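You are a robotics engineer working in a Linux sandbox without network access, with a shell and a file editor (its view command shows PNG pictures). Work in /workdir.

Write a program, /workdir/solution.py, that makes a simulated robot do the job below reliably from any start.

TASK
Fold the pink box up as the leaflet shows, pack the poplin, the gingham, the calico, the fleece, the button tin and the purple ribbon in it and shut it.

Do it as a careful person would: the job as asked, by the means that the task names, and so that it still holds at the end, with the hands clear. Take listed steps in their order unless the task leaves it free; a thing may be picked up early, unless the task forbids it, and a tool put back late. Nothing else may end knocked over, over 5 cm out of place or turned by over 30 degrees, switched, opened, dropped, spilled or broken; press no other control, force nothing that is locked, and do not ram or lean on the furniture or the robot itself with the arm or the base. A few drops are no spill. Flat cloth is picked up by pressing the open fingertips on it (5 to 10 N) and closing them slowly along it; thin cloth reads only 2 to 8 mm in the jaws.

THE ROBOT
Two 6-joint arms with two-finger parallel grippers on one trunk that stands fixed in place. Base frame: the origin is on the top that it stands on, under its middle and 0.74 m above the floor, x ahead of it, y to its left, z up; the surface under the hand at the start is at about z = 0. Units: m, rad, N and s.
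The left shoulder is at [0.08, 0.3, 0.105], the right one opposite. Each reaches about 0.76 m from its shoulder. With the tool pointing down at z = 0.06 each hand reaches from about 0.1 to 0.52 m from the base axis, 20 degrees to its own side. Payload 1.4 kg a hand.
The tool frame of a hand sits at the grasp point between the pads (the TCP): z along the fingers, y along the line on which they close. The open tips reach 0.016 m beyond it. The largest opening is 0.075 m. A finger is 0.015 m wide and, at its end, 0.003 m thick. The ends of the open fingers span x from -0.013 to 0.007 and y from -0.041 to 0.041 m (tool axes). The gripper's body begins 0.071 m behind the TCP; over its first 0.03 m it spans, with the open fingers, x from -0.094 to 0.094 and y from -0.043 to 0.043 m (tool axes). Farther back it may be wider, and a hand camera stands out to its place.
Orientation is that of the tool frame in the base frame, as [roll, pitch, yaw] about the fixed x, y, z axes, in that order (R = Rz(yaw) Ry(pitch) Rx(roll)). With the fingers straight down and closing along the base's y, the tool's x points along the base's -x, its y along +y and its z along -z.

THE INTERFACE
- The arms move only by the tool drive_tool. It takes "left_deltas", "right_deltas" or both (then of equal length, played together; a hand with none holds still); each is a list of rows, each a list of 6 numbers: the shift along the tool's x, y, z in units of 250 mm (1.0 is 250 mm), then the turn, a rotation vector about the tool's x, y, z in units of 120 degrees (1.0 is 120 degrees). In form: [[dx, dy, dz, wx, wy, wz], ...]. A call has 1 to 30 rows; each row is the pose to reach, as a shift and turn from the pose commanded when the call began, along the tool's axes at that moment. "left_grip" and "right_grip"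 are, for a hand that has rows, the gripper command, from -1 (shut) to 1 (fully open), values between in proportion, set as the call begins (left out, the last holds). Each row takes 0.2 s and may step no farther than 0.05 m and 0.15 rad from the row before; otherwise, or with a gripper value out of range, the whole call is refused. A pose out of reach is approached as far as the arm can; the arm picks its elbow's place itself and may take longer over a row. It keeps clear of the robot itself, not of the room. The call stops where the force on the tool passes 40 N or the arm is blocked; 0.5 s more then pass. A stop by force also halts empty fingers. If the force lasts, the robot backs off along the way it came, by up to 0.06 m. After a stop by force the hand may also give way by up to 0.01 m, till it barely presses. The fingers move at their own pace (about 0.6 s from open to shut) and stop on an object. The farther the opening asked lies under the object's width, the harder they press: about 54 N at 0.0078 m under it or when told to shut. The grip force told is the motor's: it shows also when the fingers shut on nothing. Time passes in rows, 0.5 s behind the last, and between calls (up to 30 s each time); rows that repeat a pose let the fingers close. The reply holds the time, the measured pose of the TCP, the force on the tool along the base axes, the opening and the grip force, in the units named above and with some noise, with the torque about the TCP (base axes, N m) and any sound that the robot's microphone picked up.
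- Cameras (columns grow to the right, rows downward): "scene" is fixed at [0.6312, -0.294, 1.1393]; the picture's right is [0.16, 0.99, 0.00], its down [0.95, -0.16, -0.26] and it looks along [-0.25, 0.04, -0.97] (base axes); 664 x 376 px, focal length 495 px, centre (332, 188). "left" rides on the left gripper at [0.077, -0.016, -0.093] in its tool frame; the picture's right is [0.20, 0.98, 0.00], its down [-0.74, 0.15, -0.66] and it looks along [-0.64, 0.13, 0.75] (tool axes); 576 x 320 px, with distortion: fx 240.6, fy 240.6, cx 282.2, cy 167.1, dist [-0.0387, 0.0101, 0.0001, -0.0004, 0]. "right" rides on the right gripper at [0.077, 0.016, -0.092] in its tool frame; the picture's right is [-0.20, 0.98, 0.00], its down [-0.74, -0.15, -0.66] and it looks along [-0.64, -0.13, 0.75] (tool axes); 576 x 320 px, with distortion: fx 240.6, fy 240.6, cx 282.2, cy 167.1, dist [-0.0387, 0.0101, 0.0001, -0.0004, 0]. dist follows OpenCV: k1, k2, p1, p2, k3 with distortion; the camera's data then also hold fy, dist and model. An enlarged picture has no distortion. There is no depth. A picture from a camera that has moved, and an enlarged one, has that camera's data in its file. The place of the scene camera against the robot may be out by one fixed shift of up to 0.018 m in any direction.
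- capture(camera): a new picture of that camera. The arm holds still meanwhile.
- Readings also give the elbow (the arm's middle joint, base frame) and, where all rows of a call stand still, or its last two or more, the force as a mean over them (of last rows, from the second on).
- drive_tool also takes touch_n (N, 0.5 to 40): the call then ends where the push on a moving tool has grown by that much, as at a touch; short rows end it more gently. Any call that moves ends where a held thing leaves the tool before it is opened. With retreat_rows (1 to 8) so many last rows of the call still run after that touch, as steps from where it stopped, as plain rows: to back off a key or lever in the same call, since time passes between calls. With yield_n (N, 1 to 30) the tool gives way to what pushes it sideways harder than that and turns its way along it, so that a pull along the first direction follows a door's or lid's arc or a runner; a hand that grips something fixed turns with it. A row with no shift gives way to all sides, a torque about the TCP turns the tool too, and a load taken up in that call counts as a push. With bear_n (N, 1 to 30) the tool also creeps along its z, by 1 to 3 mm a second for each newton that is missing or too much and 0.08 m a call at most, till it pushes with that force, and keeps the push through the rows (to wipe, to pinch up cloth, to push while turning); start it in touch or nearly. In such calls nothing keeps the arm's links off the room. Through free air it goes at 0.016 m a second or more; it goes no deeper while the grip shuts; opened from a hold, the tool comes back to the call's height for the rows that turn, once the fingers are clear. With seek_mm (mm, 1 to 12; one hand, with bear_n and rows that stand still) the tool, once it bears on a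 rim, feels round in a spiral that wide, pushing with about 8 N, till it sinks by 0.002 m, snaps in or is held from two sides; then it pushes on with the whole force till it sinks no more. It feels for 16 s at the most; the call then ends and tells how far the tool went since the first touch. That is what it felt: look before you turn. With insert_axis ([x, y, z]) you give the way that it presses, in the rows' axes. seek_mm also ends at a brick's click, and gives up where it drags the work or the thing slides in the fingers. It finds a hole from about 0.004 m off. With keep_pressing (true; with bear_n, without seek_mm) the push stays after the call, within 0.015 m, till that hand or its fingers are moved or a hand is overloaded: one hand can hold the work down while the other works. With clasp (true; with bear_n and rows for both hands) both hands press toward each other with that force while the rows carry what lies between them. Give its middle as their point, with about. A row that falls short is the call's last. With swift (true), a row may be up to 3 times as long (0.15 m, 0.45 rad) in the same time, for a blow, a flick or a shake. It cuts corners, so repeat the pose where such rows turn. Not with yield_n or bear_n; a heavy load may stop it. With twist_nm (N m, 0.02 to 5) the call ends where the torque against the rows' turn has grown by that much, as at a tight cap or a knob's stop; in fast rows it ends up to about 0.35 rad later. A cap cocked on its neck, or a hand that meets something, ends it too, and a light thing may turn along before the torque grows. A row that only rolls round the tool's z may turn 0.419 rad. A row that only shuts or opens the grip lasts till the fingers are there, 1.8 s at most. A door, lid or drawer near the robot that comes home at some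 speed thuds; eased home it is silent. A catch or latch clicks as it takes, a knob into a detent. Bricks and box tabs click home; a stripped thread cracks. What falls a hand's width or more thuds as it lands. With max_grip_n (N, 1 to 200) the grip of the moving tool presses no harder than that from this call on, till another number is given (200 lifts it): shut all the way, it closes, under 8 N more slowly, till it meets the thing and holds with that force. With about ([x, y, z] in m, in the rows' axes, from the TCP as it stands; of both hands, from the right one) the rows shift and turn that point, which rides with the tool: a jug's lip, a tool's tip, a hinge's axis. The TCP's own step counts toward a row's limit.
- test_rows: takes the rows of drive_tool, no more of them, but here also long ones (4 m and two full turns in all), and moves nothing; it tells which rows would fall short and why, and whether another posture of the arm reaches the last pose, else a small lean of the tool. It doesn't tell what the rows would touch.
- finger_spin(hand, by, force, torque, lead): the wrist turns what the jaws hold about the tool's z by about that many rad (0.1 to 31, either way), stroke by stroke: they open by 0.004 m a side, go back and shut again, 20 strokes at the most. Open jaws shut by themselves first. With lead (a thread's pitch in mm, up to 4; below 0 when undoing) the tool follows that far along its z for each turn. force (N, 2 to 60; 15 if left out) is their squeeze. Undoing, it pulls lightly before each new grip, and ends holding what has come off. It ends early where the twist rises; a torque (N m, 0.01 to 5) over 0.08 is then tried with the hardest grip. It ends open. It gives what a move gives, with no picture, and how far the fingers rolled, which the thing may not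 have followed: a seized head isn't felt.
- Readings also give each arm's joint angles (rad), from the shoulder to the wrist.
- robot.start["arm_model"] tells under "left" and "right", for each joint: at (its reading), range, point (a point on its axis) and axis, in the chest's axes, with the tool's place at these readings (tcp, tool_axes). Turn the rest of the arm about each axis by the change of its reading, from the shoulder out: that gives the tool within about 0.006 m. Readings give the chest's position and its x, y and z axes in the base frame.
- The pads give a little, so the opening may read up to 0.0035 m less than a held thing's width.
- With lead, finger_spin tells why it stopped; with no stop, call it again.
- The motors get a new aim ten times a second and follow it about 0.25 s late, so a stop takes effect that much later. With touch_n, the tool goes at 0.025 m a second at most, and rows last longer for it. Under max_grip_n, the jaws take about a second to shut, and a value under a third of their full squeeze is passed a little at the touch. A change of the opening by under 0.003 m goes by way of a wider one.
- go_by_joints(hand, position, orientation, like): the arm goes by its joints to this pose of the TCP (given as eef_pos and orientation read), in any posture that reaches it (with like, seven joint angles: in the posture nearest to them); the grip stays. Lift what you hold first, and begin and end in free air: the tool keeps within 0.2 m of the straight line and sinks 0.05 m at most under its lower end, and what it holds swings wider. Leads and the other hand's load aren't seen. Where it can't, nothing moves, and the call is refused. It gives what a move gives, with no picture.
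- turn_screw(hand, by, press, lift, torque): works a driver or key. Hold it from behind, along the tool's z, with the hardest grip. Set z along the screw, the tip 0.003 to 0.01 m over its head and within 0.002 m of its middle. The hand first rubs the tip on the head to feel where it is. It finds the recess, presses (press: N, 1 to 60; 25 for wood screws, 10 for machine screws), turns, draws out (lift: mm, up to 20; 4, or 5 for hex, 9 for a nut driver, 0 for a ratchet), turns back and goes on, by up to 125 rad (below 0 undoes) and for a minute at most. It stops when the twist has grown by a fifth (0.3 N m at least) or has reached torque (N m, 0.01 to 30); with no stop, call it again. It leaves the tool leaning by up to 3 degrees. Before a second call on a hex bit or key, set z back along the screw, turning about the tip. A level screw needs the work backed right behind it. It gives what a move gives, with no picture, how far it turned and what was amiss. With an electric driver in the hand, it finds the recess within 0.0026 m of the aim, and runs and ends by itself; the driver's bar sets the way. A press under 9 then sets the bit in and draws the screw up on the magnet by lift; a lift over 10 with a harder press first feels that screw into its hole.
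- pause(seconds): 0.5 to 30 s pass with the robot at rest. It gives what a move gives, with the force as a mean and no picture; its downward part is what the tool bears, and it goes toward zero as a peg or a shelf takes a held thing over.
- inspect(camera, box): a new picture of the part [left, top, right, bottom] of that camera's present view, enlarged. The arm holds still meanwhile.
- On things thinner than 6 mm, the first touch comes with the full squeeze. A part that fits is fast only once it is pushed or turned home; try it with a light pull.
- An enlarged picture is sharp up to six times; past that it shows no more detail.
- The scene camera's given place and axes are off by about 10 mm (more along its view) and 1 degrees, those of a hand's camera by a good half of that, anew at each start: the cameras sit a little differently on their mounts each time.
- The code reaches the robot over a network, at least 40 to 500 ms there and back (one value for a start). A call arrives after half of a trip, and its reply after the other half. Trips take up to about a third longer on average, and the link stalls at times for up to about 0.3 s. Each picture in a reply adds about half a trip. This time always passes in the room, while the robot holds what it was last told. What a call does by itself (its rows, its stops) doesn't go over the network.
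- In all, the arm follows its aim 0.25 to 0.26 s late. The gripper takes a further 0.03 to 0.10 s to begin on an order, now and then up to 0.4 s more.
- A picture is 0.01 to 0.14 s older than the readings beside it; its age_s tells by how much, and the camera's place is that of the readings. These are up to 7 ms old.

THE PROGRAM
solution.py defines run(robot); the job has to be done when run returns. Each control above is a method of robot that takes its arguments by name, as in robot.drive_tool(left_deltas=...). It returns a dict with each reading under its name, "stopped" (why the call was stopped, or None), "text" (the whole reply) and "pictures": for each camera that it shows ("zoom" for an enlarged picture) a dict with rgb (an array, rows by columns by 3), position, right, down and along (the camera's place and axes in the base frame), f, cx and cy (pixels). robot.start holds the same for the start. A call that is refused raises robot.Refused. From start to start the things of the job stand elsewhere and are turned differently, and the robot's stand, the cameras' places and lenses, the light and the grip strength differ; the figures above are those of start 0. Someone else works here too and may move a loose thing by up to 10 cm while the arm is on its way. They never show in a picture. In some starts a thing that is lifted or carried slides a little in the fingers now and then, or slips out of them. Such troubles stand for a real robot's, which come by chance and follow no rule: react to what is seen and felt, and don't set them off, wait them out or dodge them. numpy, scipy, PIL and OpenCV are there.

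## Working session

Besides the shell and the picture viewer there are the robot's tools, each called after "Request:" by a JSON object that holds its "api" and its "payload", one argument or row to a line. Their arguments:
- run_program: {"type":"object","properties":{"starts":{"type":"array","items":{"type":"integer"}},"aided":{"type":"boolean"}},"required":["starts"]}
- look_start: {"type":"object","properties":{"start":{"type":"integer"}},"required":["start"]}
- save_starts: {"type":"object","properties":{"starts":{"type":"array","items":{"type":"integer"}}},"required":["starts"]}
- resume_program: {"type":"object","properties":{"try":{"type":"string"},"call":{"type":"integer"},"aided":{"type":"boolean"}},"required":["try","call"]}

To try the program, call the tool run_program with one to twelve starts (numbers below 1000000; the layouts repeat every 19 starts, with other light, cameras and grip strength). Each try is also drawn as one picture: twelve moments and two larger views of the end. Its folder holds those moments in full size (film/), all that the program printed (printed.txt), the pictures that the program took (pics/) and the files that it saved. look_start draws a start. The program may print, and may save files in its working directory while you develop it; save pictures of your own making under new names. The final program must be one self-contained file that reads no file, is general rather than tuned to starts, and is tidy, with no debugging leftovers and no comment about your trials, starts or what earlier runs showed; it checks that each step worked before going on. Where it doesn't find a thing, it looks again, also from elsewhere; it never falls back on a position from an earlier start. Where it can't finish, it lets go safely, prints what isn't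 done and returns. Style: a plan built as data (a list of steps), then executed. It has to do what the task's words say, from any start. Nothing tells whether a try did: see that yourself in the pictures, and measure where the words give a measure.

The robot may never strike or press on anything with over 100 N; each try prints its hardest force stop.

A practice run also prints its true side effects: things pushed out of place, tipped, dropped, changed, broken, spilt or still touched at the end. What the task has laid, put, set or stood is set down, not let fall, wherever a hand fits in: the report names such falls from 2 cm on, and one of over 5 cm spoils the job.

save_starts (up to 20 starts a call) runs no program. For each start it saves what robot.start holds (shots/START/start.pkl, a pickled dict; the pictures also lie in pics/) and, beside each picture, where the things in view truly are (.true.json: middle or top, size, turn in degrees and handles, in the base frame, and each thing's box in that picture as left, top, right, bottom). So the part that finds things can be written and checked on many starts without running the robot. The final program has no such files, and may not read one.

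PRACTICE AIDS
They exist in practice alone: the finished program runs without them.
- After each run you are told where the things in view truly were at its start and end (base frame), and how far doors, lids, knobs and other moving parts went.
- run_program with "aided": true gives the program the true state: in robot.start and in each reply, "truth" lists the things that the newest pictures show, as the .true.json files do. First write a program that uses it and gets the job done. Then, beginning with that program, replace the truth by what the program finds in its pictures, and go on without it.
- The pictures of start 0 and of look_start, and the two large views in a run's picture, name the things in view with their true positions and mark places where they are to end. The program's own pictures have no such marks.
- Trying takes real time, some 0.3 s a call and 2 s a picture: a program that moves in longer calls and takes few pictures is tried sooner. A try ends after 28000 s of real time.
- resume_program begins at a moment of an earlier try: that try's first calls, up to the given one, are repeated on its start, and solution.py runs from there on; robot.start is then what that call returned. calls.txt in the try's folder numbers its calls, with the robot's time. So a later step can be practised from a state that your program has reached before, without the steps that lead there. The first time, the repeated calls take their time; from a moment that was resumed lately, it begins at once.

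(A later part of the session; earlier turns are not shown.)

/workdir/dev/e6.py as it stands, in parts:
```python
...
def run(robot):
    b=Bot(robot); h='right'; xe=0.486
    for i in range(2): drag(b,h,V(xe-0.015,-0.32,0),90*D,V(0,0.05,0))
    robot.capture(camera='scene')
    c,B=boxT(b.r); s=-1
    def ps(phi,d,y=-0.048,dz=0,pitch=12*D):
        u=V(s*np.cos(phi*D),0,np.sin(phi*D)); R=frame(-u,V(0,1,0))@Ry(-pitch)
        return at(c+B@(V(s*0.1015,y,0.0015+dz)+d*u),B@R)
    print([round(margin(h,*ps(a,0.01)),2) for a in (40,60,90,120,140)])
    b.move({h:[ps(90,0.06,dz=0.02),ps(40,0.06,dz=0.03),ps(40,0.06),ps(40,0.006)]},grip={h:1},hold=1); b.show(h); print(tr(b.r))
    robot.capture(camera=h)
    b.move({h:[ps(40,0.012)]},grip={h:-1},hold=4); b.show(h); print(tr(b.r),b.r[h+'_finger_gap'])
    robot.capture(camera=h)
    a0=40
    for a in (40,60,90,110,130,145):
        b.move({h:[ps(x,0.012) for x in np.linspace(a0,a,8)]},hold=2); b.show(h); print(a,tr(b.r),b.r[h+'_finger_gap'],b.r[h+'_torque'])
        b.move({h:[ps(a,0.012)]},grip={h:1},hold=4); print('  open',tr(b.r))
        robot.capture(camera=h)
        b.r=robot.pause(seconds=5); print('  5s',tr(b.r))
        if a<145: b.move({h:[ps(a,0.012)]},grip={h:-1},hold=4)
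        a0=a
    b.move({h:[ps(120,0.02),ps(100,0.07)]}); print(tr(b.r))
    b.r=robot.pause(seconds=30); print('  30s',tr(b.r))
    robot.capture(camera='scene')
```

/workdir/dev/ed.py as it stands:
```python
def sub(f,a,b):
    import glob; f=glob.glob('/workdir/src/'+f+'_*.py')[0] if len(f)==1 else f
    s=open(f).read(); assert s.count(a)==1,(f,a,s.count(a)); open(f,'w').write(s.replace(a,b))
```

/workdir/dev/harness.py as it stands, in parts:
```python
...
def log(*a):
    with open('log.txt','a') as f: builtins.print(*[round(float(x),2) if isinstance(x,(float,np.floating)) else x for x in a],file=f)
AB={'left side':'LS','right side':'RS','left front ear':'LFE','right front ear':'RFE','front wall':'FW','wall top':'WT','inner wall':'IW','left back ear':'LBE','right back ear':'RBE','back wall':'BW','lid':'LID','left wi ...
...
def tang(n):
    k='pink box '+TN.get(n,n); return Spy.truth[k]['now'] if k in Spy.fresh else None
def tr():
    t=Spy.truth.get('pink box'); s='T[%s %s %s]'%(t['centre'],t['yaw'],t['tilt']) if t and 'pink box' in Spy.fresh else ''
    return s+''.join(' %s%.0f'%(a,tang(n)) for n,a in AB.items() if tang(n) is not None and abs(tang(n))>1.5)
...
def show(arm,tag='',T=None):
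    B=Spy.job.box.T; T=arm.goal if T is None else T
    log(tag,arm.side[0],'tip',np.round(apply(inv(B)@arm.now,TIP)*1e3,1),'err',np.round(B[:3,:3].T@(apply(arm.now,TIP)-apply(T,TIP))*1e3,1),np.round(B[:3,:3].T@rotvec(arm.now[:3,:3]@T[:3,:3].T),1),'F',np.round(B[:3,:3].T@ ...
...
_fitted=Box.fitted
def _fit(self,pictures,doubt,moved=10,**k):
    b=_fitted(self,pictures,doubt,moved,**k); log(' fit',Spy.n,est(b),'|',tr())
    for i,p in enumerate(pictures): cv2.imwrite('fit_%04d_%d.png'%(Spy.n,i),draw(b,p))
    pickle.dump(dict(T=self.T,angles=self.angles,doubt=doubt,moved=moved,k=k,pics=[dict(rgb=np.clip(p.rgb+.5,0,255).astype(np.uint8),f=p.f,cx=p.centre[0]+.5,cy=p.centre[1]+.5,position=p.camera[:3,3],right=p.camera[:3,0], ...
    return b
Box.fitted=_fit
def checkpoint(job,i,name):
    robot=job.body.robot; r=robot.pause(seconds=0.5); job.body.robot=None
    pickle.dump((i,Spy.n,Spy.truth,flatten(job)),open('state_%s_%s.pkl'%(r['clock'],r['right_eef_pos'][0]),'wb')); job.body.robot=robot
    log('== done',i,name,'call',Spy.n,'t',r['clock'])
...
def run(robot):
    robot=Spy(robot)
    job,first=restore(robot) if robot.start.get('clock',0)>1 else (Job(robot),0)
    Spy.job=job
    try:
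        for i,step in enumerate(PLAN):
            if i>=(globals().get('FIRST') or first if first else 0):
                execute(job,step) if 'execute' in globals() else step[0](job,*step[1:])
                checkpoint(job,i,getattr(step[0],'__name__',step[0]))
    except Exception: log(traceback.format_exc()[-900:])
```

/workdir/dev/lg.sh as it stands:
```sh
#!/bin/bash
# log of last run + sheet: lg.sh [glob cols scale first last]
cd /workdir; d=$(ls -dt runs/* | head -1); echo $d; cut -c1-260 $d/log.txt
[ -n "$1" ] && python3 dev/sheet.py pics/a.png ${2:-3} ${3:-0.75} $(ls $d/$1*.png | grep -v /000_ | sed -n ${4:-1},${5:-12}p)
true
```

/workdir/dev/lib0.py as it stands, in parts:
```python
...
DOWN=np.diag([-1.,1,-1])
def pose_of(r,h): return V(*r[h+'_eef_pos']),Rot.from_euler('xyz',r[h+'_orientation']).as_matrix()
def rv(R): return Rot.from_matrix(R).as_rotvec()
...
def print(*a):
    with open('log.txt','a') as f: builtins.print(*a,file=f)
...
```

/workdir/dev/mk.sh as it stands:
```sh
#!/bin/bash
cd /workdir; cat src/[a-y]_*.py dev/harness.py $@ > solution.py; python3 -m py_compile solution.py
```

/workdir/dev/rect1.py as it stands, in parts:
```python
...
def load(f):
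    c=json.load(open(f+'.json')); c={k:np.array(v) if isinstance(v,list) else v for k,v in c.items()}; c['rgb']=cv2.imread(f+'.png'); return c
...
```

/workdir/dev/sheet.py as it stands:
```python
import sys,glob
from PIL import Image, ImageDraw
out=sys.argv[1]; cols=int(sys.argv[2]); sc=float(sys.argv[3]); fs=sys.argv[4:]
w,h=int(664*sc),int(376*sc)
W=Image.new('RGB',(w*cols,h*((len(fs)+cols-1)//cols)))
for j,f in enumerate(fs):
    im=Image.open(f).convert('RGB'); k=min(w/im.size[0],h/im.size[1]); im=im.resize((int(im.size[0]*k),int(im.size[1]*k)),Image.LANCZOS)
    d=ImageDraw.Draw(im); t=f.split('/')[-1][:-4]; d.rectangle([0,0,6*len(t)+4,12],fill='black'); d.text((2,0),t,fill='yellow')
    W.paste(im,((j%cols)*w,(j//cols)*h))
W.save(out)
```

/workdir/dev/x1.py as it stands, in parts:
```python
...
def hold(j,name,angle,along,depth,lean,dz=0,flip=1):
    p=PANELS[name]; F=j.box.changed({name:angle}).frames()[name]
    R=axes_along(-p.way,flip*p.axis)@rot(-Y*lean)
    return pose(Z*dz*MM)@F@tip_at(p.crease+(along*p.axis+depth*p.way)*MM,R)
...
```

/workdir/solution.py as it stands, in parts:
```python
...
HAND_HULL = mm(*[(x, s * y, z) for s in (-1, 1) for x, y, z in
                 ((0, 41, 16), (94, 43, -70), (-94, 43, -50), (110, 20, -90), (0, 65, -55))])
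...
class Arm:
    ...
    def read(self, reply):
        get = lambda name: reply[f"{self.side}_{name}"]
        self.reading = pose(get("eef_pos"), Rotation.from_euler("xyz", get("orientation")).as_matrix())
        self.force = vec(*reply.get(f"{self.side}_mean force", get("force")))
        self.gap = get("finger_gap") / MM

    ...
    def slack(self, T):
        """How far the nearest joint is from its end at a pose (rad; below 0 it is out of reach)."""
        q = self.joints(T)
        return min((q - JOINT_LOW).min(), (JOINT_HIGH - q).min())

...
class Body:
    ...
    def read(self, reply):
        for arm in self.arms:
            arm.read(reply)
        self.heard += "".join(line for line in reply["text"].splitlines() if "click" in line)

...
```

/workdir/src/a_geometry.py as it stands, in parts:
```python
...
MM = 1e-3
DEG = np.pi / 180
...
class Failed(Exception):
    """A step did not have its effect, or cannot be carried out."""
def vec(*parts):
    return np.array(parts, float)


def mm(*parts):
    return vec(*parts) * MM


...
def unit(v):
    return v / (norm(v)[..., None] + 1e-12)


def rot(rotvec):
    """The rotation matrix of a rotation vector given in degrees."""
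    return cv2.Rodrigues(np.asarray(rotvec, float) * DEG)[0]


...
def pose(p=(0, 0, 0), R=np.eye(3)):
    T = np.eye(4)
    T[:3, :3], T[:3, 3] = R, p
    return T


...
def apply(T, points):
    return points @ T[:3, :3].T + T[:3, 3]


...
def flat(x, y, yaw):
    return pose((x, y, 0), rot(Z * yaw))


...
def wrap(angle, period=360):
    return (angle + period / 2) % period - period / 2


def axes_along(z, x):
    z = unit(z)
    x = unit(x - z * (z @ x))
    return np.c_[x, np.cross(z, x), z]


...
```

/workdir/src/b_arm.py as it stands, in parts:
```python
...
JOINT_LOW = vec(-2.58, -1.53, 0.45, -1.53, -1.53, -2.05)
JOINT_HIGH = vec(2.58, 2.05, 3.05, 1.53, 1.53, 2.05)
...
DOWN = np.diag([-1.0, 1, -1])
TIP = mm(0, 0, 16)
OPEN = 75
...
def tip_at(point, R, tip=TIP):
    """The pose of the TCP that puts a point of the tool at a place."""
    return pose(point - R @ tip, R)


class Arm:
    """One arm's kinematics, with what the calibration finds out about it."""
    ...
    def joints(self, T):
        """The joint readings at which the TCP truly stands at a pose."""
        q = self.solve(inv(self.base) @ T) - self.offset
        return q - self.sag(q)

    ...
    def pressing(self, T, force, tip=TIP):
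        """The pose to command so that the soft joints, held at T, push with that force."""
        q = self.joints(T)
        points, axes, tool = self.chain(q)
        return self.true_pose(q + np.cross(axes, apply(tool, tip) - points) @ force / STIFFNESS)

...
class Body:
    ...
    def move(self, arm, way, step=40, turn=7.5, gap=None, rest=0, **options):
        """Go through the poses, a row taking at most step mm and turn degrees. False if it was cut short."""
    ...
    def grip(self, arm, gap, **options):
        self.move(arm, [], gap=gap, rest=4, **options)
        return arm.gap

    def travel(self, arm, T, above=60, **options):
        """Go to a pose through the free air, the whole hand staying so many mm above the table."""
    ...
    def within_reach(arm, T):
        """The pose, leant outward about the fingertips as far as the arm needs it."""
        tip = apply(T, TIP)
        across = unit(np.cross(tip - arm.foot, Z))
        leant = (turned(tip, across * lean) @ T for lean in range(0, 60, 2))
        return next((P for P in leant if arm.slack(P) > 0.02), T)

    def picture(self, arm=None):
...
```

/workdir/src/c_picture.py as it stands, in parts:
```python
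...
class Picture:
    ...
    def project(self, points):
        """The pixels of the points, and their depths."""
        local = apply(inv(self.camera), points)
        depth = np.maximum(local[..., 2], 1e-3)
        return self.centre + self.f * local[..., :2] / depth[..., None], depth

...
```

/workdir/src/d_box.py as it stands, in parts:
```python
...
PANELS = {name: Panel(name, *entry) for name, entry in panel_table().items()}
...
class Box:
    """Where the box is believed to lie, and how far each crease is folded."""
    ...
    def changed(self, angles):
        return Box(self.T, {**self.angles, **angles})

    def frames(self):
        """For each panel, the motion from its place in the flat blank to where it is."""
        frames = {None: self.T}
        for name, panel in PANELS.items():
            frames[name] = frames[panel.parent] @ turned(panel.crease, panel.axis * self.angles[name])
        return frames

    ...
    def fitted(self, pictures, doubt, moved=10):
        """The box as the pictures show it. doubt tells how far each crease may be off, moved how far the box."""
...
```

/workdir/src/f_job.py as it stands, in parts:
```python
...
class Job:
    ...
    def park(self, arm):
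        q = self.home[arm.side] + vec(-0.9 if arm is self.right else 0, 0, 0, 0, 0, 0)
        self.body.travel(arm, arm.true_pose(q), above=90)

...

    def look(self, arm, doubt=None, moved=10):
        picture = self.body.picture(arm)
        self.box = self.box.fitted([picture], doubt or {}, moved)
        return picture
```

View /workdir/pics/a.png

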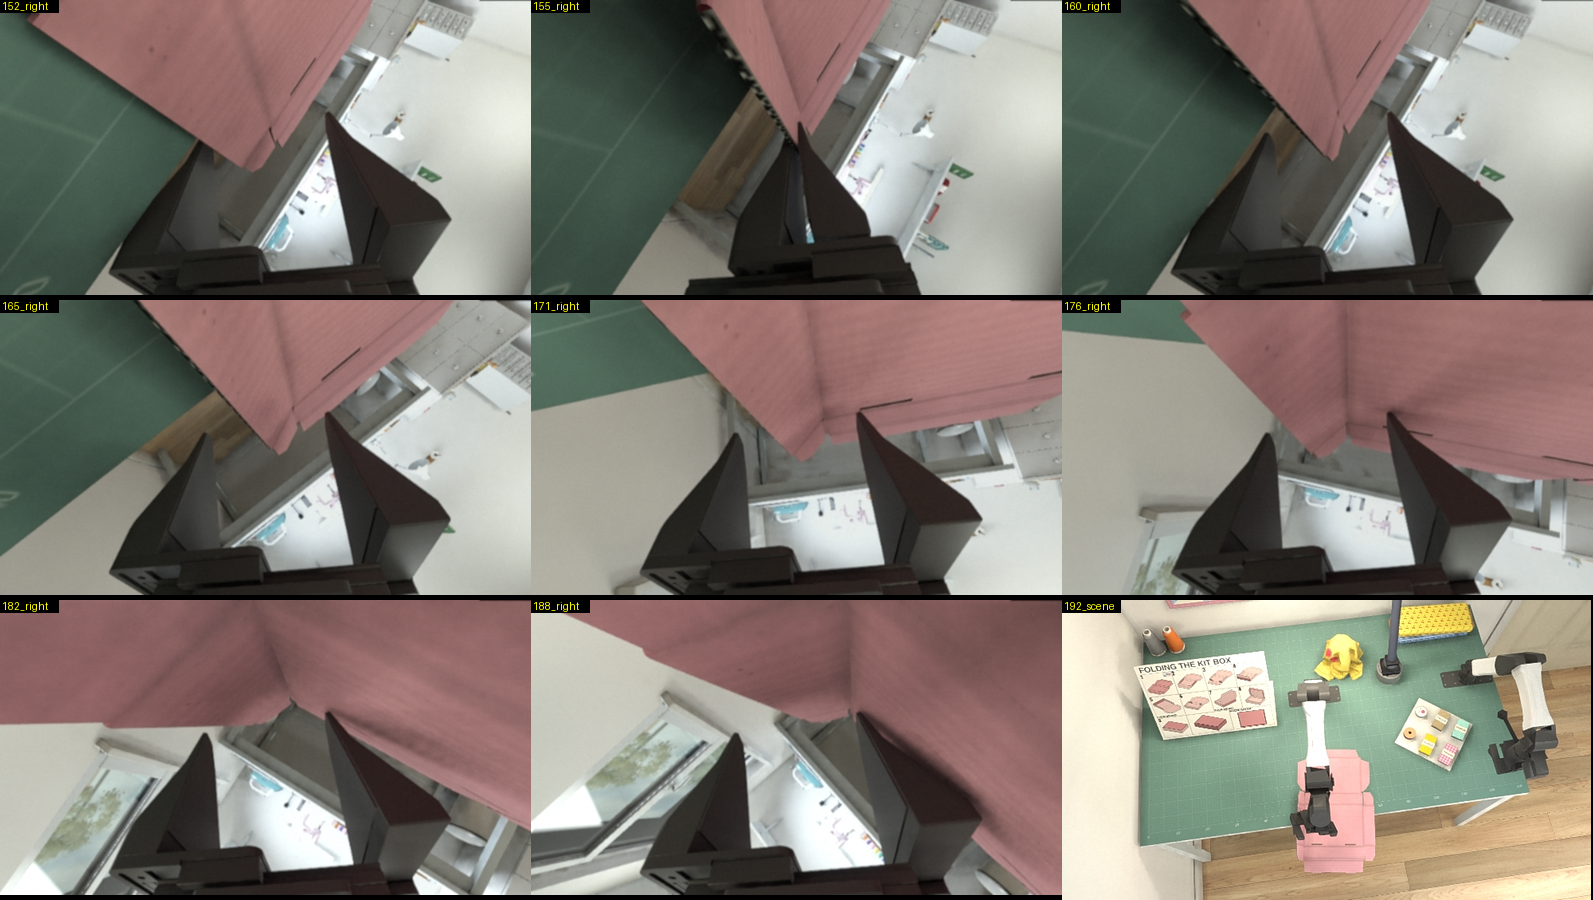

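```bash
cd /workdir; cat > dev/x2.py <<'EOF'
def seen(j,arm,tag): j.body.picture(arm); log(tag,tr())
def first(j,name,target):
    arm=j.right; b=j.body; s=PANELS[name].axis[1]
    ps=lambda a,d,dz=0: hold(j,name,a,-40*s,d,35,dz,s)
    b.travel(arm,ps(40,28,30),above=20)
    b.move(arm,[ps(40,28),ps(40,6)],step=15,rest=1)
    b.move(arm,[ps(40,14,1)],gap=0,rest=4); show(arm,'shut')
    up=ps(40,14,8); j.box=Box(target,j.box.angles)
    b.move(arm,[up,ps(40,14,8),ps(40,14,2)],step=20); b.grip(arm,20); b.move(arm,[ps(40,50,2)])
    j.box.angles[name]=20
    b.travel(arm,pose((.26,-.32,.1),rot(-Y*12)@DOWN),gap=OPEN); j.look(arm,{name:15},moved=15)
def press(j,point,F=12,lean=42):
    arm=j.left; b=j.body; p=apply(j.box.T,point); u=unit((p-arm.foot)*vec(1,1,0))
    R=axes_along(u*np.sin(lean*DEG)-Z*np.cos(lean*DEG),-u)
    b.travel(arm,tip_at(p+Z*.03,R),gap=OPEN)
    b.move(arm,[arm.pressing(tip_at(p+Z*.004,R),-Z*f) for f in (0,F/3,2*F/3,F)],step=20,rest=1); show(arm,'holder',tip_at(p,R))
def tests(j,name):
    arm=j.right; b=j.body; s=PANELS[name].axis[1]
    press(j,mm(60,0,3))
    ps=lambda a,d,dz=0: hold(j,name,a,0,d,15,dz,s)
    def arc(a,c,d=14): b.move(arm,[ps(x,d) for x in np.linspace(a,c,8)],rest=1)
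    def let(a,c,tag): show(arm,tag); arc(a,c); b.move(arm,[ps(c,25)],gap=40,rest=4); seen(j,arm,'  free'); b.move(arm,[ps(c,14)],gap=25,rest=1); b.grip(arm,0)
    b.travel(arm,ps(35,50,10),above=15,gap=24); b.move(arm,[ps(35,45,-8),ps(35,18,0)],step=10,rest=1); b.grip(arm,0); show(arm,'shut')
    arc(35,60,18); let(60,55,'60')
    arc(55,90); let(90,62,'90')
    arc(62,90); b.robot.pause(seconds=30); b.robot.pause(seconds=30); let(90,65,'90 for 60 s')
    for i in range(4): arc(65,90); arc(90,65)
    let(65,65,'flexed')
    arc(65,120); let(120,72,'120')
    arc(72,145); let(145,80,'145')
    b.move(arm,[ps(80,25),ps(80,60)],gap=40); b.robot.pause(seconds=30); seen(j,arm,'30 s')
PLAN=[None]*10+[(first,'left side',flat(.38,-.36,90)),(tests,'left side')]
EOF
dev/mk.sh dev/x1.py dev/x2.py
```

```text
(no output)
```

Request:
{"api": "resume_program", "payload": {
  "try": "018_start15",
  "call": 122,
  "aided": true
}}

```text
start 15: the program ran to its end; ended at 208 s after 10 calls; force stops 0; side effects: none; picture: runs/020_start15/film.png
truly, at the start (base frame, m): pink box middle [0.313, -0.298, 0.002], turned 84.0 degrees; poplin middle [0.279, 0.215, 0.016], turned -35.0 degrees; gingham middle [0.367, 0.146, 0.016], turned -40.0 degrees; calico middle [0.231, 0.153, 0.016], turned -41.0 degrees; fleece middle [0.32, 0.084, 0.016], turned -36.0 degrees; button tin middle [0.189, 0.087, 0.017], turned -38.0 degrees; purple ribbon middle [0.268, 0.026, 0.017], turned -38.0 degrees; pink box front wall middle [0.404, -0.308, 0.002], turned to -0.0 degrees (shut 90.0, open 0.0); pink box wall top middle [0.426, -0.311, 0.002], turned to -0.0 degrees (shut 90.0, open 0.0); pink box inner wall middle [0.448, -0.313, 0.002], turned to 0.0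 degrees (shut 90.0, open 0.0); pink box right front ear middle [0.418, -0.188, 0.002], turned to 0.0 degrees (shut 90.0, open 0.0); pink box left front ear middle [0.391, -0.429, 0.002], turned to 0.0 degrees (shut 90.0, open 0.0); pink box right side middle [0.326, -0.178, 0.002], turned to 0.0 degrees (shut 90.0, open 0.0); pink box left side middle [0.299, -0.418, 0.002], turned to 0.0 degrees (shut 90.0, open 0.0); pink box back wall middle [0.222, -0.288, 0.002], turned to -0.0 degrees (shut 90.0, open 0.0); pink box right back ear middle [0.236, -0.168, 0.002], turned to 0.0 degrees (shut 90.0, open 0.0)
truly, at the end (base frame, m): pink box middle [0.377, -0.342, 0.002], turned 91.0 degrees; poplin middle [0.279, 0.215, 0.016], turned -35.0 degrees; pink box inside top [0.375, -0.342, 0.003], turned 91.0 degrees; gingham middle [0.367, 0.146, 0.016], turned -40.0 degrees; calico middle [0.231, 0.153, 0.016], turned -41.0 degrees; fleece middle [0.32, 0.084, 0.016], turned -36.0 degrees; button tin middle [0.189, 0.087, 0.017], turned -38.0 degrees; purple ribbon middle [0.268, 0.026, 0.017], turned -38.0 degrees; pink box back wall middle [0.285, -0.344, 0.002], turned to -0.1 degrees (shut 90.0, open 0.0); pink box lid middle [0.199, -0.346, 0.002], turned to 0.1 degrees (shut 90.0, open 0.0); pink box right back ear middle [0.284, -0.223, 0.002], turned to 0.7 degrees (shut 90.0, open 0.0); pink box right lid wing middle [0.195, -0.234, 0.002], turned to 0.2 degrees (shut 90.0, open 0.0); pink box lid flap middle [0.118, -0.347, 0.002], turned to 0.0 degrees (shut 90.0, open 0.0); pink box left back ear middle [0.289, -0.464, 0.008], turned to 0.6 degrees (shut 90.0, open 0.0); pink box right side middle [0.374, -0.221, 0.002], turned to 1.3 degrees (shut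 90.0, open 0.0); pink box left lid wing middle [0.199, -0.457, 0.002], turned to 0.1 degrees (shut 90.0, open 0.0)
truly, parts that move: pink box front wall turns from 90 (shut) to 0 (open) degrees: -0 at the start, -0.1 to 1 on the way, 0.7 at the end; pink box wall top turns from 90 (shut) to 0 (open) degrees: -0 at the start, -0 to -0 on the way, -0 at the end; pink box inner wall turns from 90 (shut) to 0 (open) degrees: 0 at the start, 0 to 0 on the way, -0 at the end; pink box right front ear turns from 90 (shut) to 0 (open) degrees: 0 at the start, 0 to 0 on the way, 0 at the end; pink box left front ear turns from 90 (shut) to 0 (open) degrees: 0 at the start, 0 to 0.5 on the way, 0.5 at the end; pink box right side turns from 90 (shut) to 0 (open) degrees: 0 at the start, 0 to 1.3 on the way, 1.3 at the end; pink box left side turns from 90 (shut) to 0 (open) degrees: 0 at the start, 0 to 38.3 on the way, 17.6 at the end; pink box back wall turns from 90 (shut) to 0 (open) degrees: -0 at the start, -1 to 0.1 on the way, -0.1 at the end
```

```bash
cd /workdir; dev/lg.sh 2>&1 | tail -30
```

```text
runs/020_start15
resumed 018_start15/state_188.8_0.3003.pkl 188.8
shut r tip [-108.7  -39.8   15.2] err [3.5 0.2 3.7] [-0.  -0.8  0.1] F [0.7 0.6 0.6] gap 2.1 T[[0.536, -0.308, 0.002] 92.0 1] LS38
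 fit 131 E[[ 379.49 -343.18    0.22] 91.7 137] LS18~2 | T[[0.377, -0.342, 0.002] 91.0 0]
== done 10 first call 132 t 207.5
Traceback (most recent call last):
  File "solution.py", line 742, in run
    execute(job,step) if 'execute' in globals() else step[0](job,*step[1:])
                                                     ~~~~~~~^^^^^^^^^^^^^^^
  File "solution.py", line 797, in tests
    press(j,mm(60,0,3))
    ~~~~~^^^^^^^^^^^^^^
  File "solution.py", line 793, in press
    b.travel(arm,tip_at(p+Z*.03,R),gap=OPEN)
    ~~~~~~~~^^^^^^^^^^^^^^^^^^^^^^^^^^^^^^^^
  File "solution.py", line 245, in travel
    if not self.move(arm, thin_out(arm.goal, way + [T]), **options):
           ~~~~~~~~~^^^^^^^^^^^^^^^^^^^^^^^^^^^^^^^^^^^^^^^^^^^^^^^
  File "solution.py", line 218, in move
    raise Failed(f"a place is out of the {arm.side} arm's reach")
<run_path>.Failed: a place is out of the left arm's reach
```

```bash
cd /workdir; cat > dev/dry.py <<'EOF'
# kinematic dry run: dry.py RUN CALL
import sys,glob,pickle,os
src=open('/workdir/solution.py').read(); os.makedirs('/tmp/dry',exist_ok=True); os.chdir('/tmp/dry')
exec(compile(src,'/workdir/solution.py','exec'))
f=[f for f in glob.glob(f'/workdir/runs/{sys.argv[1]}*/state_*.pkl') if pickle.load(open(f,'rb'))[1]==int(sys.argv[2])][0]
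i,n,_,(d,l,r,b,bd)=pickle.load(open(f,'rb')); ST=pickle.load(open('/workdir/shots/15/start.pkl','rb'))
class Mock:
    Refused=RuntimeError
    def __init__(s):
        s.T={'left':l['command'],'right':r['command']}; s.g={'left':.075,'right':.075}; s.t=float(f.split('state_')[1].split('_')[0]); s.start=s.rep(); s.start['right_eef_pos'][0]=float(f[:-4].split('_')[-1])
    def rep(s):
        o=dict(stopped=None,text='',clock=round(s.t,1))
        for h,T in s.T.items(): o.update({h+'_eef_pos':list(T[:3,3]),h+'_orientation':Rotation.from_matrix(T[:3,:3]).as_euler('xyz'),h+'_force':[0,0,0],h+'_finger_gap':s.g[h]})
        return o
    def drive_tool(s,**k):
        for h in s.T:
            if h+'_deltas' in k: x=np.array(k[h+'_deltas'][-1]); s.T[h]=s.T[h]@pose(x[:3]*.25,rot(x[3:]*120)); s.t+=.2*len(k[h+'_deltas'])+.7
            if h+'_grip' in k: s.g[h]=max(.002,(k[h+'_grip']+1)*.0375)
        return s.rep()
    def pause(s,seconds): s.t+=seconds; return s.rep()
    def capture(s,camera): return dict(pictures=ST['pictures'],text='')
Box.fitted=lambda s,*a,**k:s
_log=log
def log(*a):
    if len(sys.argv)>3 or str(a[0]).startswith(('Trace','==','#')) or 'Error' in str(a[0]) or 'Failed' in str(a[0]): print(*a)
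run(Mock())
EOF
python3 - <<'EOF'
exec(open('dev/ed.py').read())
sub('dev/x2.py','''    R=axes_along(u*np.sin(lean*DEG)-Z*np.cos(lean*DEG),-u)
''','''    for lean in range(10,60,2):
        R=axes_along(u*np.sin(lean*DEG)-Z*np.cos(lean*DEG),-u)
        if min(arm.slack(tip_at(p+Z*z,R)) for z in (0,.06))>0.15: break
    log('# lean',lean,apply(tip_at(p,R),HAND_HULL)[:,2].min())
''')
sub('dev/x2.py','mm(60,0,3)','mm(90,40,3)')
sub('dev/harness.py','log(traceback.format_exc()[-900:])',"log('Trace',' < '.join('%s:%s'%(f.name,f.line[:70]) for f in traceback.extract_tb(__import__('sys').exc_info()[2])[:0:-1]),'\\n',traceback.format_exc().splitlines()[-1])")
EOF
dev/mk.sh dev/x1.py dev/x2.py; python3 dev/dry.py 020 132
```

```text
# lean 38 0.003151014786689787
Trace move:raise Failed(f"a place is out of the {arm.side} arm's reach") < travel:if not self.move(arm, thin_out(arm.goal, way + [T]), **options): < tests:b.travel(arm,ps(35,50,10),above=15,gap=24); b.move(arm,[ps(35,45,-8),p 
 Failed: a place is out of the right arm's reach
```

```bash
cd /workdir; python3 - <<'EOF'
exec(open('dev/ed.py').read())
sub('dev/x2.py','hold(j,name,a,0,d,15,dz,s)','hold(j,name,a,0,d,28,dz,s)')
sub('dev/x2.py','b.travel(arm,ps(35,50,10),above=15,gap=24); b.move(arm,[ps(35,45,-8),ps(35,18,0)],step=10,rest=1)','out=pose(j.box.T[:3,:3]@PANELS[name].way*.025); b.travel(arm,out@ps(35,21,25),above=15,gap=24); b.move(arm,[out@ps(35,21),ps(35,21)],step=10,rest=1)')
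sub('dev/x2.py',"arc(35,60,18)","arc(35,60,21)")
EOF
dev/mk.sh dev/x1.py dev/x2.py; python3 dev/dry.py 020 132
```

```text
# lean 38 0.003151014786689787
Trace move:raise Failed(f"a place is out of the {arm.side} arm's reach") < travel:if not self.move(arm, thin_out(arm.goal, way + [T]), **options): < tests:out=pose(j.box.T[:3,:3]@PANELS[name].way*.025); b.travel(arm,out@ps(35 
 Failed: a place is out of the right arm's reach
```

```bash
cd /workdir; python3 - <<'EOF'
exec(open('dev/ed.py').read())
sub('dev/harness.py','def checkpoint(','''_slack=Arm.slack
def why(arm,Ts): log('# why',[(round(float(arm.slack(T)),2),int(np.argmin(np.minimum(arm.joints(T)-JOINT_LOW,JOINT_HIGH-arm.joints(T))))+1) for T in Ts])
def checkpoint(''')
sub('dev/x2.py','out=pose(j','why(arm,[arm.goal,ps(35,21,25)]+[ps(a,14) for a in (35,60,90,120,145)]); out=pose(j')
EOF
dev/mk.sh dev/x1.py dev/x2.py; python3 dev/dry.py 020 132
```

```text
# lean 38 0.003151014786689787
# why [(0.46, 4), (0.06, 4), (0.18, 4), (0.67, 4), (0.92, 3), (0.65, 3), (0.49, 3)]
Trace move:raise Failed(f"a place is out of the {arm.side} arm's reach") < travel:if not self.move(arm, thin_out(arm.goal, way + [T]), **options): < tests:why(arm,[arm.goal,ps(35,21,25)]+[ps(a,14) for a in (35,60,90,120,145)] 
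 Failed: a place is out of the right arm's reach
```

```bash
cd /workdir; sed -i 's/hold(j,name,a,0,d,28,dz,s)/hold(j,name,a,0,d,36,dz,s)/' dev/x2.py; dev/mk.sh dev/x1.py dev/x2.py; python3 dev/dry.py 020 132
```

```text
# lean 38 0.003151014786689787
# why [(0.46, 4), (0.28, 4), (0.4, 4), (0.72, 5), (0.78, 3), (0.51, 3), (0.34, 3)]
== done 11 tests call 193 t 395.4
```

Request:
{"api": "resume_program", "payload": {
  "try": "020_start15",
  "call": 132,
  "aided": true
}}

```text
start 15: the program ran to its end; ended at 397 s after 61 calls; force stops 0; side effects: kit box back is still touched; picture: runs/021_start15/film.png
truly, at the start (base frame, m): pink box middle [0.313, -0.298, 0.002], turned 84.0 degrees; poplin middle [0.279, 0.215, 0.016], turned -35.0 degrees; gingham middle [0.367, 0.146, 0.016], turned -40.0 degrees; calico middle [0.231, 0.153, 0.016], turned -41.0 degrees; fleece middle [0.32, 0.084, 0.016], turned -36.0 degrees; button tin middle [0.189, 0.087, 0.017], turned -38.0 degrees; purple ribbon middle [0.268, 0.026, 0.017], turned -38.0 degrees; pink box front wall middle [0.404, -0.308, 0.002], turned to -0.0 degrees (shut 90.0, open 0.0); pink box wall top middle [0.426, -0.311, 0.002], turned to -0.0 degrees (shut 90.0, open 0.0); pink box inner wall middle [0.448, -0.313, 0.002], turned to 0.0 degrees (shut 90.0, open 0.0); pink box right front ear middle [0.418, -0.188, 0.002], turned to 0.0 degrees (shut 90.0, open 0.0); pink box left front ear middle [0.391, -0.429, 0.002], turned to 0.0 degrees (shut 90.0, open 0.0); pink box right side middle [0.326, -0.178, 0.002], turned to 0.0 degrees (shut 90.0, open 0.0); pink box left side middle [0.299, -0.418, 0.002], turned to 0.0 degrees (shut 90.0, open 0.0); pink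 box back wall middle [0.222, -0.288, 0.002], turned to -0.0 degrees (shut 90.0, open 0.0); pink box right back ear middle [0.236, -0.168, 0.002], turned to 0.0 degrees (shut 90.0, open 0.0)
truly, at the end (base frame, m): pink box middle [0.396, -0.341, 0.002], turned 92.0 degrees; poplin middle [0.279, 0.215, 0.016], turned -35.0 degrees; pink box inside top [0.394, -0.342, 0.003], turned 92.0 degrees; gingham middle [0.367, 0.146, 0.016], turned -40.0 degrees; calico middle [0.231, 0.153, 0.016], turned -41.0 degrees; fleece middle [0.32, 0.084, 0.016], turned -36.0 degrees; button tin middle [0.189, 0.087, 0.017], turned -38.0 degrees; purple ribbon middle [0.268, 0.026, 0.017], turned -38.0 degrees; pink box right side middle [0.391, -0.22, 0.002], turned to 0.2 degrees (shut 90.0, open 0.0); pink box left side middle [0.4, -0.449, 0.02], turned to 70.5 degrees (shut 90.0, open 0.0); pink box left back ear middle [0.31, -0.453, 0.02], turned to -0.1 degrees (shut 90.0, open 0.0); pink box back wall middle [0.305, -0.345, 0.002], turned to 0.0 degrees (shut 90.0, open 0.0); pink box right lid wing middle [0.212, -0.237, 0.002], turned to 0.5 degrees (shut 90.0, open 0.0); pink box left front ear middle [0.493, -0.446, 0.02], turned to -0.1 degrees (shut 90.0, open 0.0); pink box right front ear middle [0.484, -0.217, 0.002], turned to 0.7 degrees (shut 90.0, open 0.0); pink box left lid wing middle [0.221, -0.46, 0.002], turned to 0.1 degrees (shut 90.0, open 0.0)
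truly, parts that move: pink box front wall turns from 90 (shut) to 0 (open) degrees: -0 at the start, -0.1 to 1 on the way, 0.7 at the end; pink box wall top turns from 90 (shut) to 0 (open) degrees: -0 at the start, -0 to -0 on the way, -0 at the end; pink box inner wall turns from 90 (shut) to 0 (open) degrees: 0 at the start, 0 to 0 on the way, -0 at the end; pink box right front ear turns from 90 (shut) to 0 (open) degrees: 0 at the start, 0 to 0.9 on the way, 0.7 at the end; pink box left front ear turns from 90 (shut) to 0 (open) degrees: 0 at the start, -0.1 to 0.5 on the way, -0.1 at the end; pink box right side turns from 90 (shut) to 0 (open) degrees: 0 at the start, -0.1 to 1.3 on the way, 0.2 at the end; pink box left side turns from 90 (shut) to 0 (open) degrees: 0 at the start, 0 to 131.1 on the way, 70.5 at the end; pink box back wall turns from 90 (shut) to 0 (open) degrees: -0 at the start, -1 to 1 on the way, 0 at the end
```

```bash
cd /workdir; dev/lg.sh 2>&1 | tail -30
```

```text
runs/021_start15
resumed 020_start15/state_207.5_0.2598.pkl 207.5
# lean 38 0.0
NOTE 134 left hand out of reach, approached as far as the arm can: row 4 (row 4: the arm would meet the other arm; short by 0.006 m and 0.017 rad)
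holder l tip [93.3 39.4  6.4] err [ 3.3 -0.6  3.4] [ 0.4 -0.4  0.5] F [-0.4  0.3  4.1] gap 75.0 T[[0.376, -0.343, 0.002] 91.0 0]
# why [(0.46, 4), (0.28, 4), (0.4, 4), (0.72, 5), (0.78, 3), (0.51, 3), (0.34, 3)]
shut r tip [-122.3    1.1   14.3] err [-3.6  1.1  0.7] [-0.1  0.3 -0.4] F [-2.9  0.1  0.4] gap 2.1 T[[0.377, -0.343, 0.002] 91.0 0] LS35
60 r tip [-114.6   -0.7   21.1] err [-2.6 -0.7  1.5] [-0.6 -0.2 -0.1] F [-2.3  0.4  1.2] gap 2.1 T[[0.378, -0.343, 0.002] 92.0 0] LS59
  free T[[0.378, -0.343, 0.002] 92.0 0] LS29
90 r tip [-101.4   -5.7   20.8] err [ 0.1 -5.7  5.3] [-1.9  0.   1.8] F [-1.   0.9  0.4] gap 2.1 T[[0.382, -0.341, 0.002] 94.0 0] LS90
  free T[[0.381, -0.341, 0.002] 94.0 0] LS45
90 for 60 s r tip [-100.5   -3.1   20.9] err [ 1.  -3.1  5.4] [-1.5 -0.1  1.8] F [-2.4  1.8  2.7] gap 2.1 T[[0.384, -0.34, 0.002] 94.0 0] LS90
  free T[[0.383, -0.34, 0.002] 94.0 0] LS52
flexed r tip [-109.    -1.7   16.2] err [-1.6 -1.7  2. ] [-0.9  1.4  1.2] F [-0.   2.4 -0.3] gap 2.1 T[[0.387, -0.341, 0.002] 94.0 0] LS66
  free T[[0.386, -0.341, 0.002] 94.0 0] LS52
120 r tip [-91.9  -2.1  15.6] err [ 2.6 -2.1  2. ] [ 0.1 -0.5  1.9] F [-1.6  2.9  0.1] gap 2.1 T[[0.39, -0.34, 0.002] 94.0 0] LS119
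  free T[[0.389, -0.341, 0.002] 93.0 0] LS62
NOTE 182 right hand out of reach, approached as far as the arm can: row 14 (row 14: the arm would meet the other arm; short by 0.003 m and 0.105 rad)
145 r tip [-89.3  -3.6  13.6] err [0. 0. 0.] [0. 0. 0.] F [1.5 3.5 2.9] gap 2.1 T[[0.393, -0.34, 0.002] 94.0 0] LS131
NOTE 183 right hand out of reach, approached as far as the arm can: row 1 (row 1: the arm would meet the other arm; short by 0.004 m and 0.122 rad)
  free T[[0.393, -0.34, 0.002] 94.0 0] LS71
30 s T[[0.396, -0.341, 0.002] 92.0 0] LS70
== done 11 tests call 193 t 396.8
```

```bash
cd /workdir; cat > dev/x3.py <<'EOF'
def flatten_side(j,name):
    arm=j.right; b=j.body; s=PANELS[name].axis[1]; P=PANELS[name]
    ps=lambda a,d,dz=0,lean=36: hold(j,name,a,0,d,lean,dz,s)
    out=pose(j.box.T[:3,:3]@P.way*.025); b.travel(arm,out@ps(35,21,25),above=15,gap=24); b.move(arm,[out@ps(35,21),ps(35,19,1)],step=10,rest=1); b.grip(arm,0); show(arm,'shut')
    b.move(arm,[ps(x,22,1) for x in np.linspace(35,145,12)],rest=1); show(arm,145); seen(j,arm,'')
    def outer(a,phi,g,d=22):
        p=apply(j.box.changed({name:a}).frames()[name],P.crease+P.way*d*MM-Z*.0015)
        return tip_at(p,ps(phi,0,lean=36-(145-phi)*.4)[:3,:3],TIP+sg*Y*g/2*MM)
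    sg=np.sign(ps(90,0)[:3,1]@j.box.T[:3,:3]@P.way)
    for phi,g in ((135,10),(115,20),(90,30)):
        b.move(arm,[outer(145,phi,g)],gap=g,turn=5); show(arm,phi)
    seen(j,arm,'')
    b.move(arm,[outer(a,90,30) for a in (155,165,170)],step=4,rest=1); show(arm,170)
    for f in (5,10,20):
        b.move(arm,[arm.pressing(outer(170,90,30),-Z*f)],rest=2); show(arm,f,outer(170,90,30))
    seen(j,arm,'')
    b.move(arm,[outer(170,90,30),pose(Z*.03)@outer(150,90,30),pose(Z*.06)@outer(150,90,30)],step=15); seen(j,arm,'free')
    b.robot.pause(seconds=30); seen(j,arm,'30 s')
PLAN=[None]*11+[(flatten_side,'left side')]
EOF
dev/mk.sh dev/x1.py dev/x2.py dev/x3.py; python3 dev/dry.py 020 132
```

```text
== done 11 flatten_side call 156 t 265.9
```

Request:
{"api": "resume_program", "payload": {
  "try": "020_start15",
  "call": 132,
  "aided": true
}}

```text
start 15: the program ran to its end; ended at 270 s after 24 calls; force stops 0; side effects: none; picture: runs/022_start15/film.png
truly, at the start (base frame, m): pink box middle [0.313, -0.298, 0.002], turned 84.0 degrees; poplin middle [0.279, 0.215, 0.016], turned -35.0 degrees; gingham middle [0.367, 0.146, 0.016], turned -40.0 degrees; calico middle [0.231, 0.153, 0.016], turned -41.0 degrees; fleece middle [0.32, 0.084, 0.016], turned -36.0 degrees; button tin middle [0.189, 0.087, 0.017], turned -38.0 degrees; purple ribbon middle [0.268, 0.026, 0.017], turned -38.0 degrees; pink box front wall middle [0.404, -0.308, 0.002], turned to -0.0 degrees (shut 90.0, open 0.0); pink box wall top middle [0.426, -0.311, 0.002], turned to -0.0 degrees (shut 90.0, open 0.0); pink box inner wall middle [0.448, -0.313, 0.002], turned to 0.0 degrees (shut 90.0, open 0.0); pink box right front ear middle [0.418, -0.188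, 0.002], turned to 0.0 degrees (shut 90.0, open 0.0); pink box left front ear middle [0.391, -0.429, 0.002], turned to 0.0 degrees (shut 90.0, open 0.0); pink box right side middle [0.326, -0.178, 0.002], turned to 0.0 degrees (shut 90.0, open 0.0); pink box left side middle [0.299, -0.418, 0.002], turned to 0.0 degrees (shut 90.0, open 0.0); pink box back wall middle [0.222, -0.288, 0.002], turned to -0.0 degrees (shut 90.0, open 0.0); pink box right back ear middle [0.236, -0.168, 0.002], turned to 0.0 degrees (shut 90.0, open 0.0)
truly, at the end (base frame, m): pink box middle [0.378, -0.31, 0.002], turned 94.0 degrees; poplin middle [0.279, 0.215, 0.016], turned -35.0 degrees; pink box inside top [0.377, -0.31, 0.003], turned 94.0 degrees; gingham middle [0.367, 0.146, 0.016], turned -40.0 degrees; calico middle [0.231, 0.153, 0.016], turned -41.0 degrees; fleece middle [0.32, 0.084, 0.016], turned -36.0 degrees; button tin middle [0.189, 0.087, 0.017], turned -38.0 degrees; purple ribbon middle [0.268, 0.026, 0.017], turned -38.0 degrees; pink box left side middle [0.385, -0.416, 0.021], turned to 75.8 degrees (shut 90.0, open 0.0); pink box left back ear middle [0.295, -0.422, 0.02], turned to 0.6 degrees (shut 90.0, open 0.0); pink box left front ear middle [0.477, -0.41, 0.02], turned to 0.5 degrees (shut 90.0, open 0.0); pink box back wall middle [0.287, -0.316, 0.002], turned to 0.0 degrees (shut 90.0, open 0.0); pink box front wall middle [0.469, -0.304, 0.002], turned to 0.0 degrees (shut 90.0, open 0.0); pink box wall top middle [0.492, -0.302, 0.002], turned to -0.0 degrees (shut 90.0, open 0.0); pink box inner wall middle [0.515, -0.301, 0.002], turned to -0.0 degrees (shut 90.0, open 0.0); pink box lid middle [0.201, -0.322, 0.002], turned to -0.0 degrees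 (shut 90.0, open 0.0)
truly, parts that move: pink box front wall turns from 90 (shut) to 0 (open) degrees: -0 at the start, -0.2 to 0.7 on the way, 0 at the end; pink box wall top turns from 90 (shut) to 0 (open) degrees: -0 at the start, -0 to -0 on the way, -0 at the end; pink box inner wall turns from 90 (shut) to 0 (open) degrees: 0 at the start, 0 to 0 on the way, -0 at the end; pink box right front ear turns from 90 (shut) to 0 (open) degrees: 0 at the start, 0 to 0 on the way, 0 at the end; pink box left front ear turns from 90 (shut) to 0 (open) degrees: 0 at the start, -11.9 to 0.5 on the way, 0.5 at the end; pink box right side turns from 90 (shut) to 0 (open) degrees: 0 at the start, 0 to 1.3 on the way, 1.3 at the end; pink box left side turns from 90 (shut) to 0 (open) degrees: 0 at the start, 0 to 142 on the way, 75.8 at the end; pink box back wall turns from 90 (shut) to 0 (open) degrees: -0 at the start, -0.1 to 0.7 on the way, 0 at the end
```

```bash
cd /workdir; dev/lg.sh pics/ 4 0.6 1 4 2>&1 | tail -30
```

```text
runs/022_start15
resumed 020_start15/state_207.5_0.2598.pkl 207.5
shut r tip [-117.5    0.3   15.5] err [-0.4  0.3  2.1] [-0.1 -0.7 -0.7] F [-1.8 -0.1  0.8] gap 2.1 T[[0.377, -0.335, 0.002] 91.0 0] LS34
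145 r tip [-81.7  -5.9  20.5] err [ 1.7 -5.9  5.4] [-1.7 -0.8  0.7] F [0.2 0.9 2.6] gap 2.3 T[[0.383, -0.343, 0.003] 92.0 1] LS141 LFE-7 LBE-7
 T[[0.383, -0.343, 0.003] 92.0 1] LS142 LFE-12 LBE-12
135 r tip [-85.1  -4.3  21.2] err [-4.3 -4.3  9.4] [-1.7  1.5 -0.7] F [-0.1  0.  -0.3] gap 10.3 T[[0.382, -0.339, 0.001] 92.0 0] LS124
115 r tip [-79.2  -2.4  16.5] err [-3.9 -2.4  5.4] [-1.1  1.2 -0.4] F [-0.9  1.   1.1] gap 20.5 T[[0.38, -0.322, 0.002] 93.0 0] LS97
90 r tip [-68.5   0.1  16.2] err [0.8 0.1 0.8] [-0.1  0.3 -0. ] F [ 0.2  0.6 -0.3] gap 30.4 T[[0.379, -0.314, 0.002] 94.0 0] LS77
 T[[0.379, -0.314, 0.002] 94.0 0] LS77
170 r tip [-66.8  -0.7   9.8] err [-1.7 -0.7  3. ] [-0.3  0.3 -0.2] F [-0.2  0.4  0.3] gap 30.4 T[[0.379, -0.312, 0.002] 94.0 0] LS76
5 r tip [-65.4   3.5   3. ] err [-0.3  3.5 -3.8] [ 1.  -0.1 -0.2] F [-0.4 -0.9  3.5] gap 30.4 T[[0.378, -0.311, 0.002] 94.0 0] LS76
10 r tip [-65.1   3.9   2.2] err [-0.   3.9 -4.6] [ 1.  -0.1 -0.2] F [-1.1 -0.9  8.9] gap 30.4 T[[0.378, -0.311, 0.002] 94.0 0] LS76
20 r tip [-66.1   5.3   1.3] err [-1.   5.3 -5.5] [ 1.3  0.  -0.4] F [-0.7 -1.6 16.6] gap 30.4 T[[0.378, -0.311, 0.002] 94.0 0] LS76
 T[[0.378, -0.311, 0.002] 94.0 0] LS76
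free T[[0.378, -0.31, 0.002] 94.0 0] LS76
30 s T[[0.378, -0.31, 0.002] 94.0 0] LS76
== done 11 flatten_side call 156 t 269.8
```

View /workdir/pics/a.png

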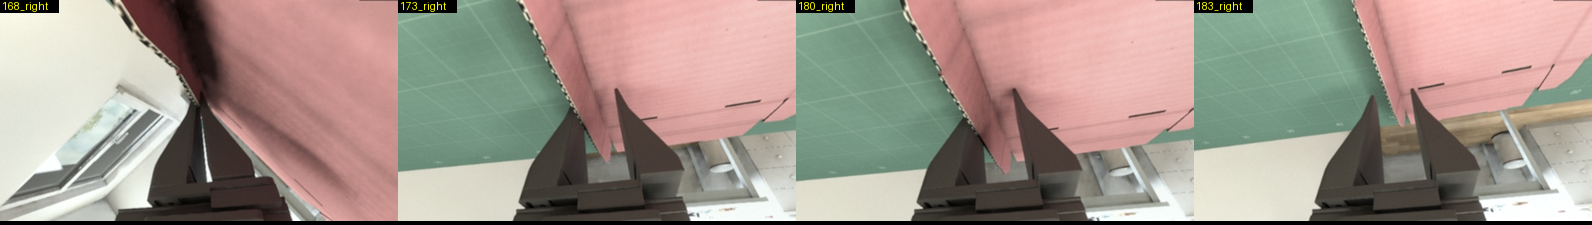

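```bash
cd /workdir; python3 - <<'EOF'
exec(open('dev/ed.py').read())
s=open('src/f_job.py').read()
s=s[:s.index('    def look(')]+'''    # ---- looking

    def look(self, arm, doubt=None, moved=10):
        picture = self.body.picture(arm)
        self.box = self.box.fitted([picture], doubt or {}, moved)
        return picture

    # ---- poses on the box

    def on_panel(self, box, name, along, depth, lean, flip, lift=0):
        """The hand with a panel between its pads, the tips depth mm from the crease and along mm along it."""
        panel = PANELS[name]
        R = axes_along(-panel.way, flip * panel.axis) @ rot(-Y * lean)
        point = panel.crease + (along * panel.axis + depth * panel.way) * MM
        return pose(Z * lift * MM) @ box.frames()[name] @ tip_at(point, R)

    @staticmethod
    def choose(arm, options, way, enough=0.15):
        """The first option whose way the arm follows with ease, or else the one that suits it best."""
        rated = []
        for option in options:
            rated.append((min(arm.slack(T) for T in way(option)), option))
            if rated[-1][0] > enough:
                break
        slack, option = max(rated, key=lambda entry: entry[0])
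        if slack < 0.01:
            raise Failed(f"the work is out of the {arm.side} arm's reach")
        return option

    def pin(self, point, force=6):
        """Hold the box down with the left hand's fingertips on a point of it."""
        arm, point = self.left, apply(self.box.T, point)
        out = unit((point - arm.foot) * vec(1, 1, 0))
        at = lambda lean, z: tip_at(point + Z * z * MM, axes_along(out * np.tan(lean * DEG) - Z, -out))
        way = lambda lean: [at(lean, 60), at(lean, 15)] + [arm.pressing(at(lean, 0), -Z * f) for f in (0, force / 2, force)]
        way = way(self.choose(arm, range(10, 46, 2), way))
        self.body.travel(arm, way[0], gap=0)
        self.body.move(arm, way[1:], step=20, rest=1)
        self.unpin_way = way[::-1]

    def unpin(self):
        self.body.move(self.left, self.unpin_way, step=25)
        self.park(self.left)


'''
open('src/f_job.py','w').write(s)
EOF
cat > dev/y1.py <<'EOF'
def seen(j,arm,tag=''): j.body.picture(arm); log(tag,tr())
def adopt(j):
    for n in AB:
        if tang(n) is not None: j.box.angles[n]=tang(n)
def zoom(j,pt=mm(0,0,20),w=70):
    p=j.body.picture(); u,v=p.project(apply(j.box.T,pt))[0]
    if hasattr(j.body.robot.r,'inspect'): j.body.robot.inspect(camera='scene',box=[int(max(0,u-w)),int(max(0,v-w*.56)),int(min(663,u+w)),int(min(375,v+w*.56))])
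def view(j,moved=10,at=None):
    b=j.body; c=j.box.T[:3,3]
    b.travel(j.right,at if at is not None else b.within_reach(j.right,pose((max(.25,c[0]-.1),c[1],.125),rot(-Y*5)@DOWN)),gap=OPEN)
    s=b.picture(); adopt(j); p=b.picture(j.right); adopt(j)
    j.box=j.box.fitted([s,p],{n:3 for n,a in j.box.angles.items() if abs(a)>3},moved)
def side(j,name,then):
    arm=j.right; b=j.body; s=PANELS[name].axis[1]; A=j.box.T; W=flat(.41,-.33,90)
    def ps(lean,T,a,d,lift=0): return j.on_panel(Box(T,{**j.box.angles,name:a}),name,-40*s,d,lean,s,lift)
    ways=lambda l:([ps(l,A,40,28,30),ps(l,A,40,28),ps(l,A,40,3)],[ps(l,A,40,15,1)],[ps(l,A,50,15,8),ps(l,W,70,15,8)]+[ps(l,W,a,16,1) for a in range(80,145,9)],[ps(l,W,a,16,2) for a in (130,115,100)]+[ps(l,W,90,16,8),ps(l,then,90,16,8),ps(l,then,82,16,1)],[ps(l,then,82,50)])
    l=j.choose(arm,range(10,40,2),lambda l:sum(ways(l),[])); w=ways(l); log('# lean',l)
    b.travel(arm,w[0][0],above=20,gap=OPEN); b.move(arm,w[0],step=15,rest=1)
    b.move(arm,w[1],gap=0,rest=4); show(arm,'shut')
    b.move(arm,w[2],step=25,rest=1); show(arm,'over'); b.robot.pause(seconds=15)
    b.move(arm,w[3],step=25,rest=1); b.grip(arm,20); b.move(arm,w[4])
    j.box=Box(then,{**j.box.angles,name:78}); view(j)
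def ears(j,end,pin,top=150):
    arm=j.right; b=j.body
    b.travel(arm,b.within_reach(arm,pose((.48,-.42,.1),DOWN)),gap=0)
    j.pin(pin); show(j.left,'pin')
    for sd in ('left','right'):
        name=f'{sd} {end} ear'; P=PANELS[name]
        F=lambda a:j.box.changed({name:a}).frames()[name]
        pt=lambda a,off=8.5:apply(F(a),P.crease+P.way*.028-Z*off*MM)
        w=F(top)[:3,:3]@P.way; yaw=wrap(np.arctan2(w[1],w[0])/DEG,180)
        way=lambda l:[tip_at(p,rot(-Y*l)@rot(Z*yaw)@DOWN) for p in [pt(0,22)+Z*.04,pt(0,22)]+[pt(a) for a in np.linspace(0,top,12)]+[pt(top-30),pt(top-50),pt(top-60)+Z*.04]]
        l=j.choose(arm,range(0,40,3),way); way=way(l); log('# lean',l,yaw)
        b.travel(arm,way[0]); b.move(arm,way[1:-3],step=12,rest=3); show(arm,'pushed'); seen(j,arm)
        b.move(arm,way[-3:],step=15); seen(j,arm,'free'); j.box.angles[name]=75
    j.unpin(); view(j)
PLAN=[None]*10+[(side,'left side',flat(.541,-.33,90)),(side,'right side',flat(.41,-.33,90)),(ears,'front',mm(90,170,3))]
EOF
dev/mk.sh dev/y1.py; python3 dev/dry.py 018 122
```

```text
# lean 36
== done 10 side call 135 t 227.0
# lean 28
== done 11 side call 148 t 263.2
# lean 9 -29.454884677031544
# lean 6 29.454884677031544
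== done 12 ears call 172 t 306.0
```

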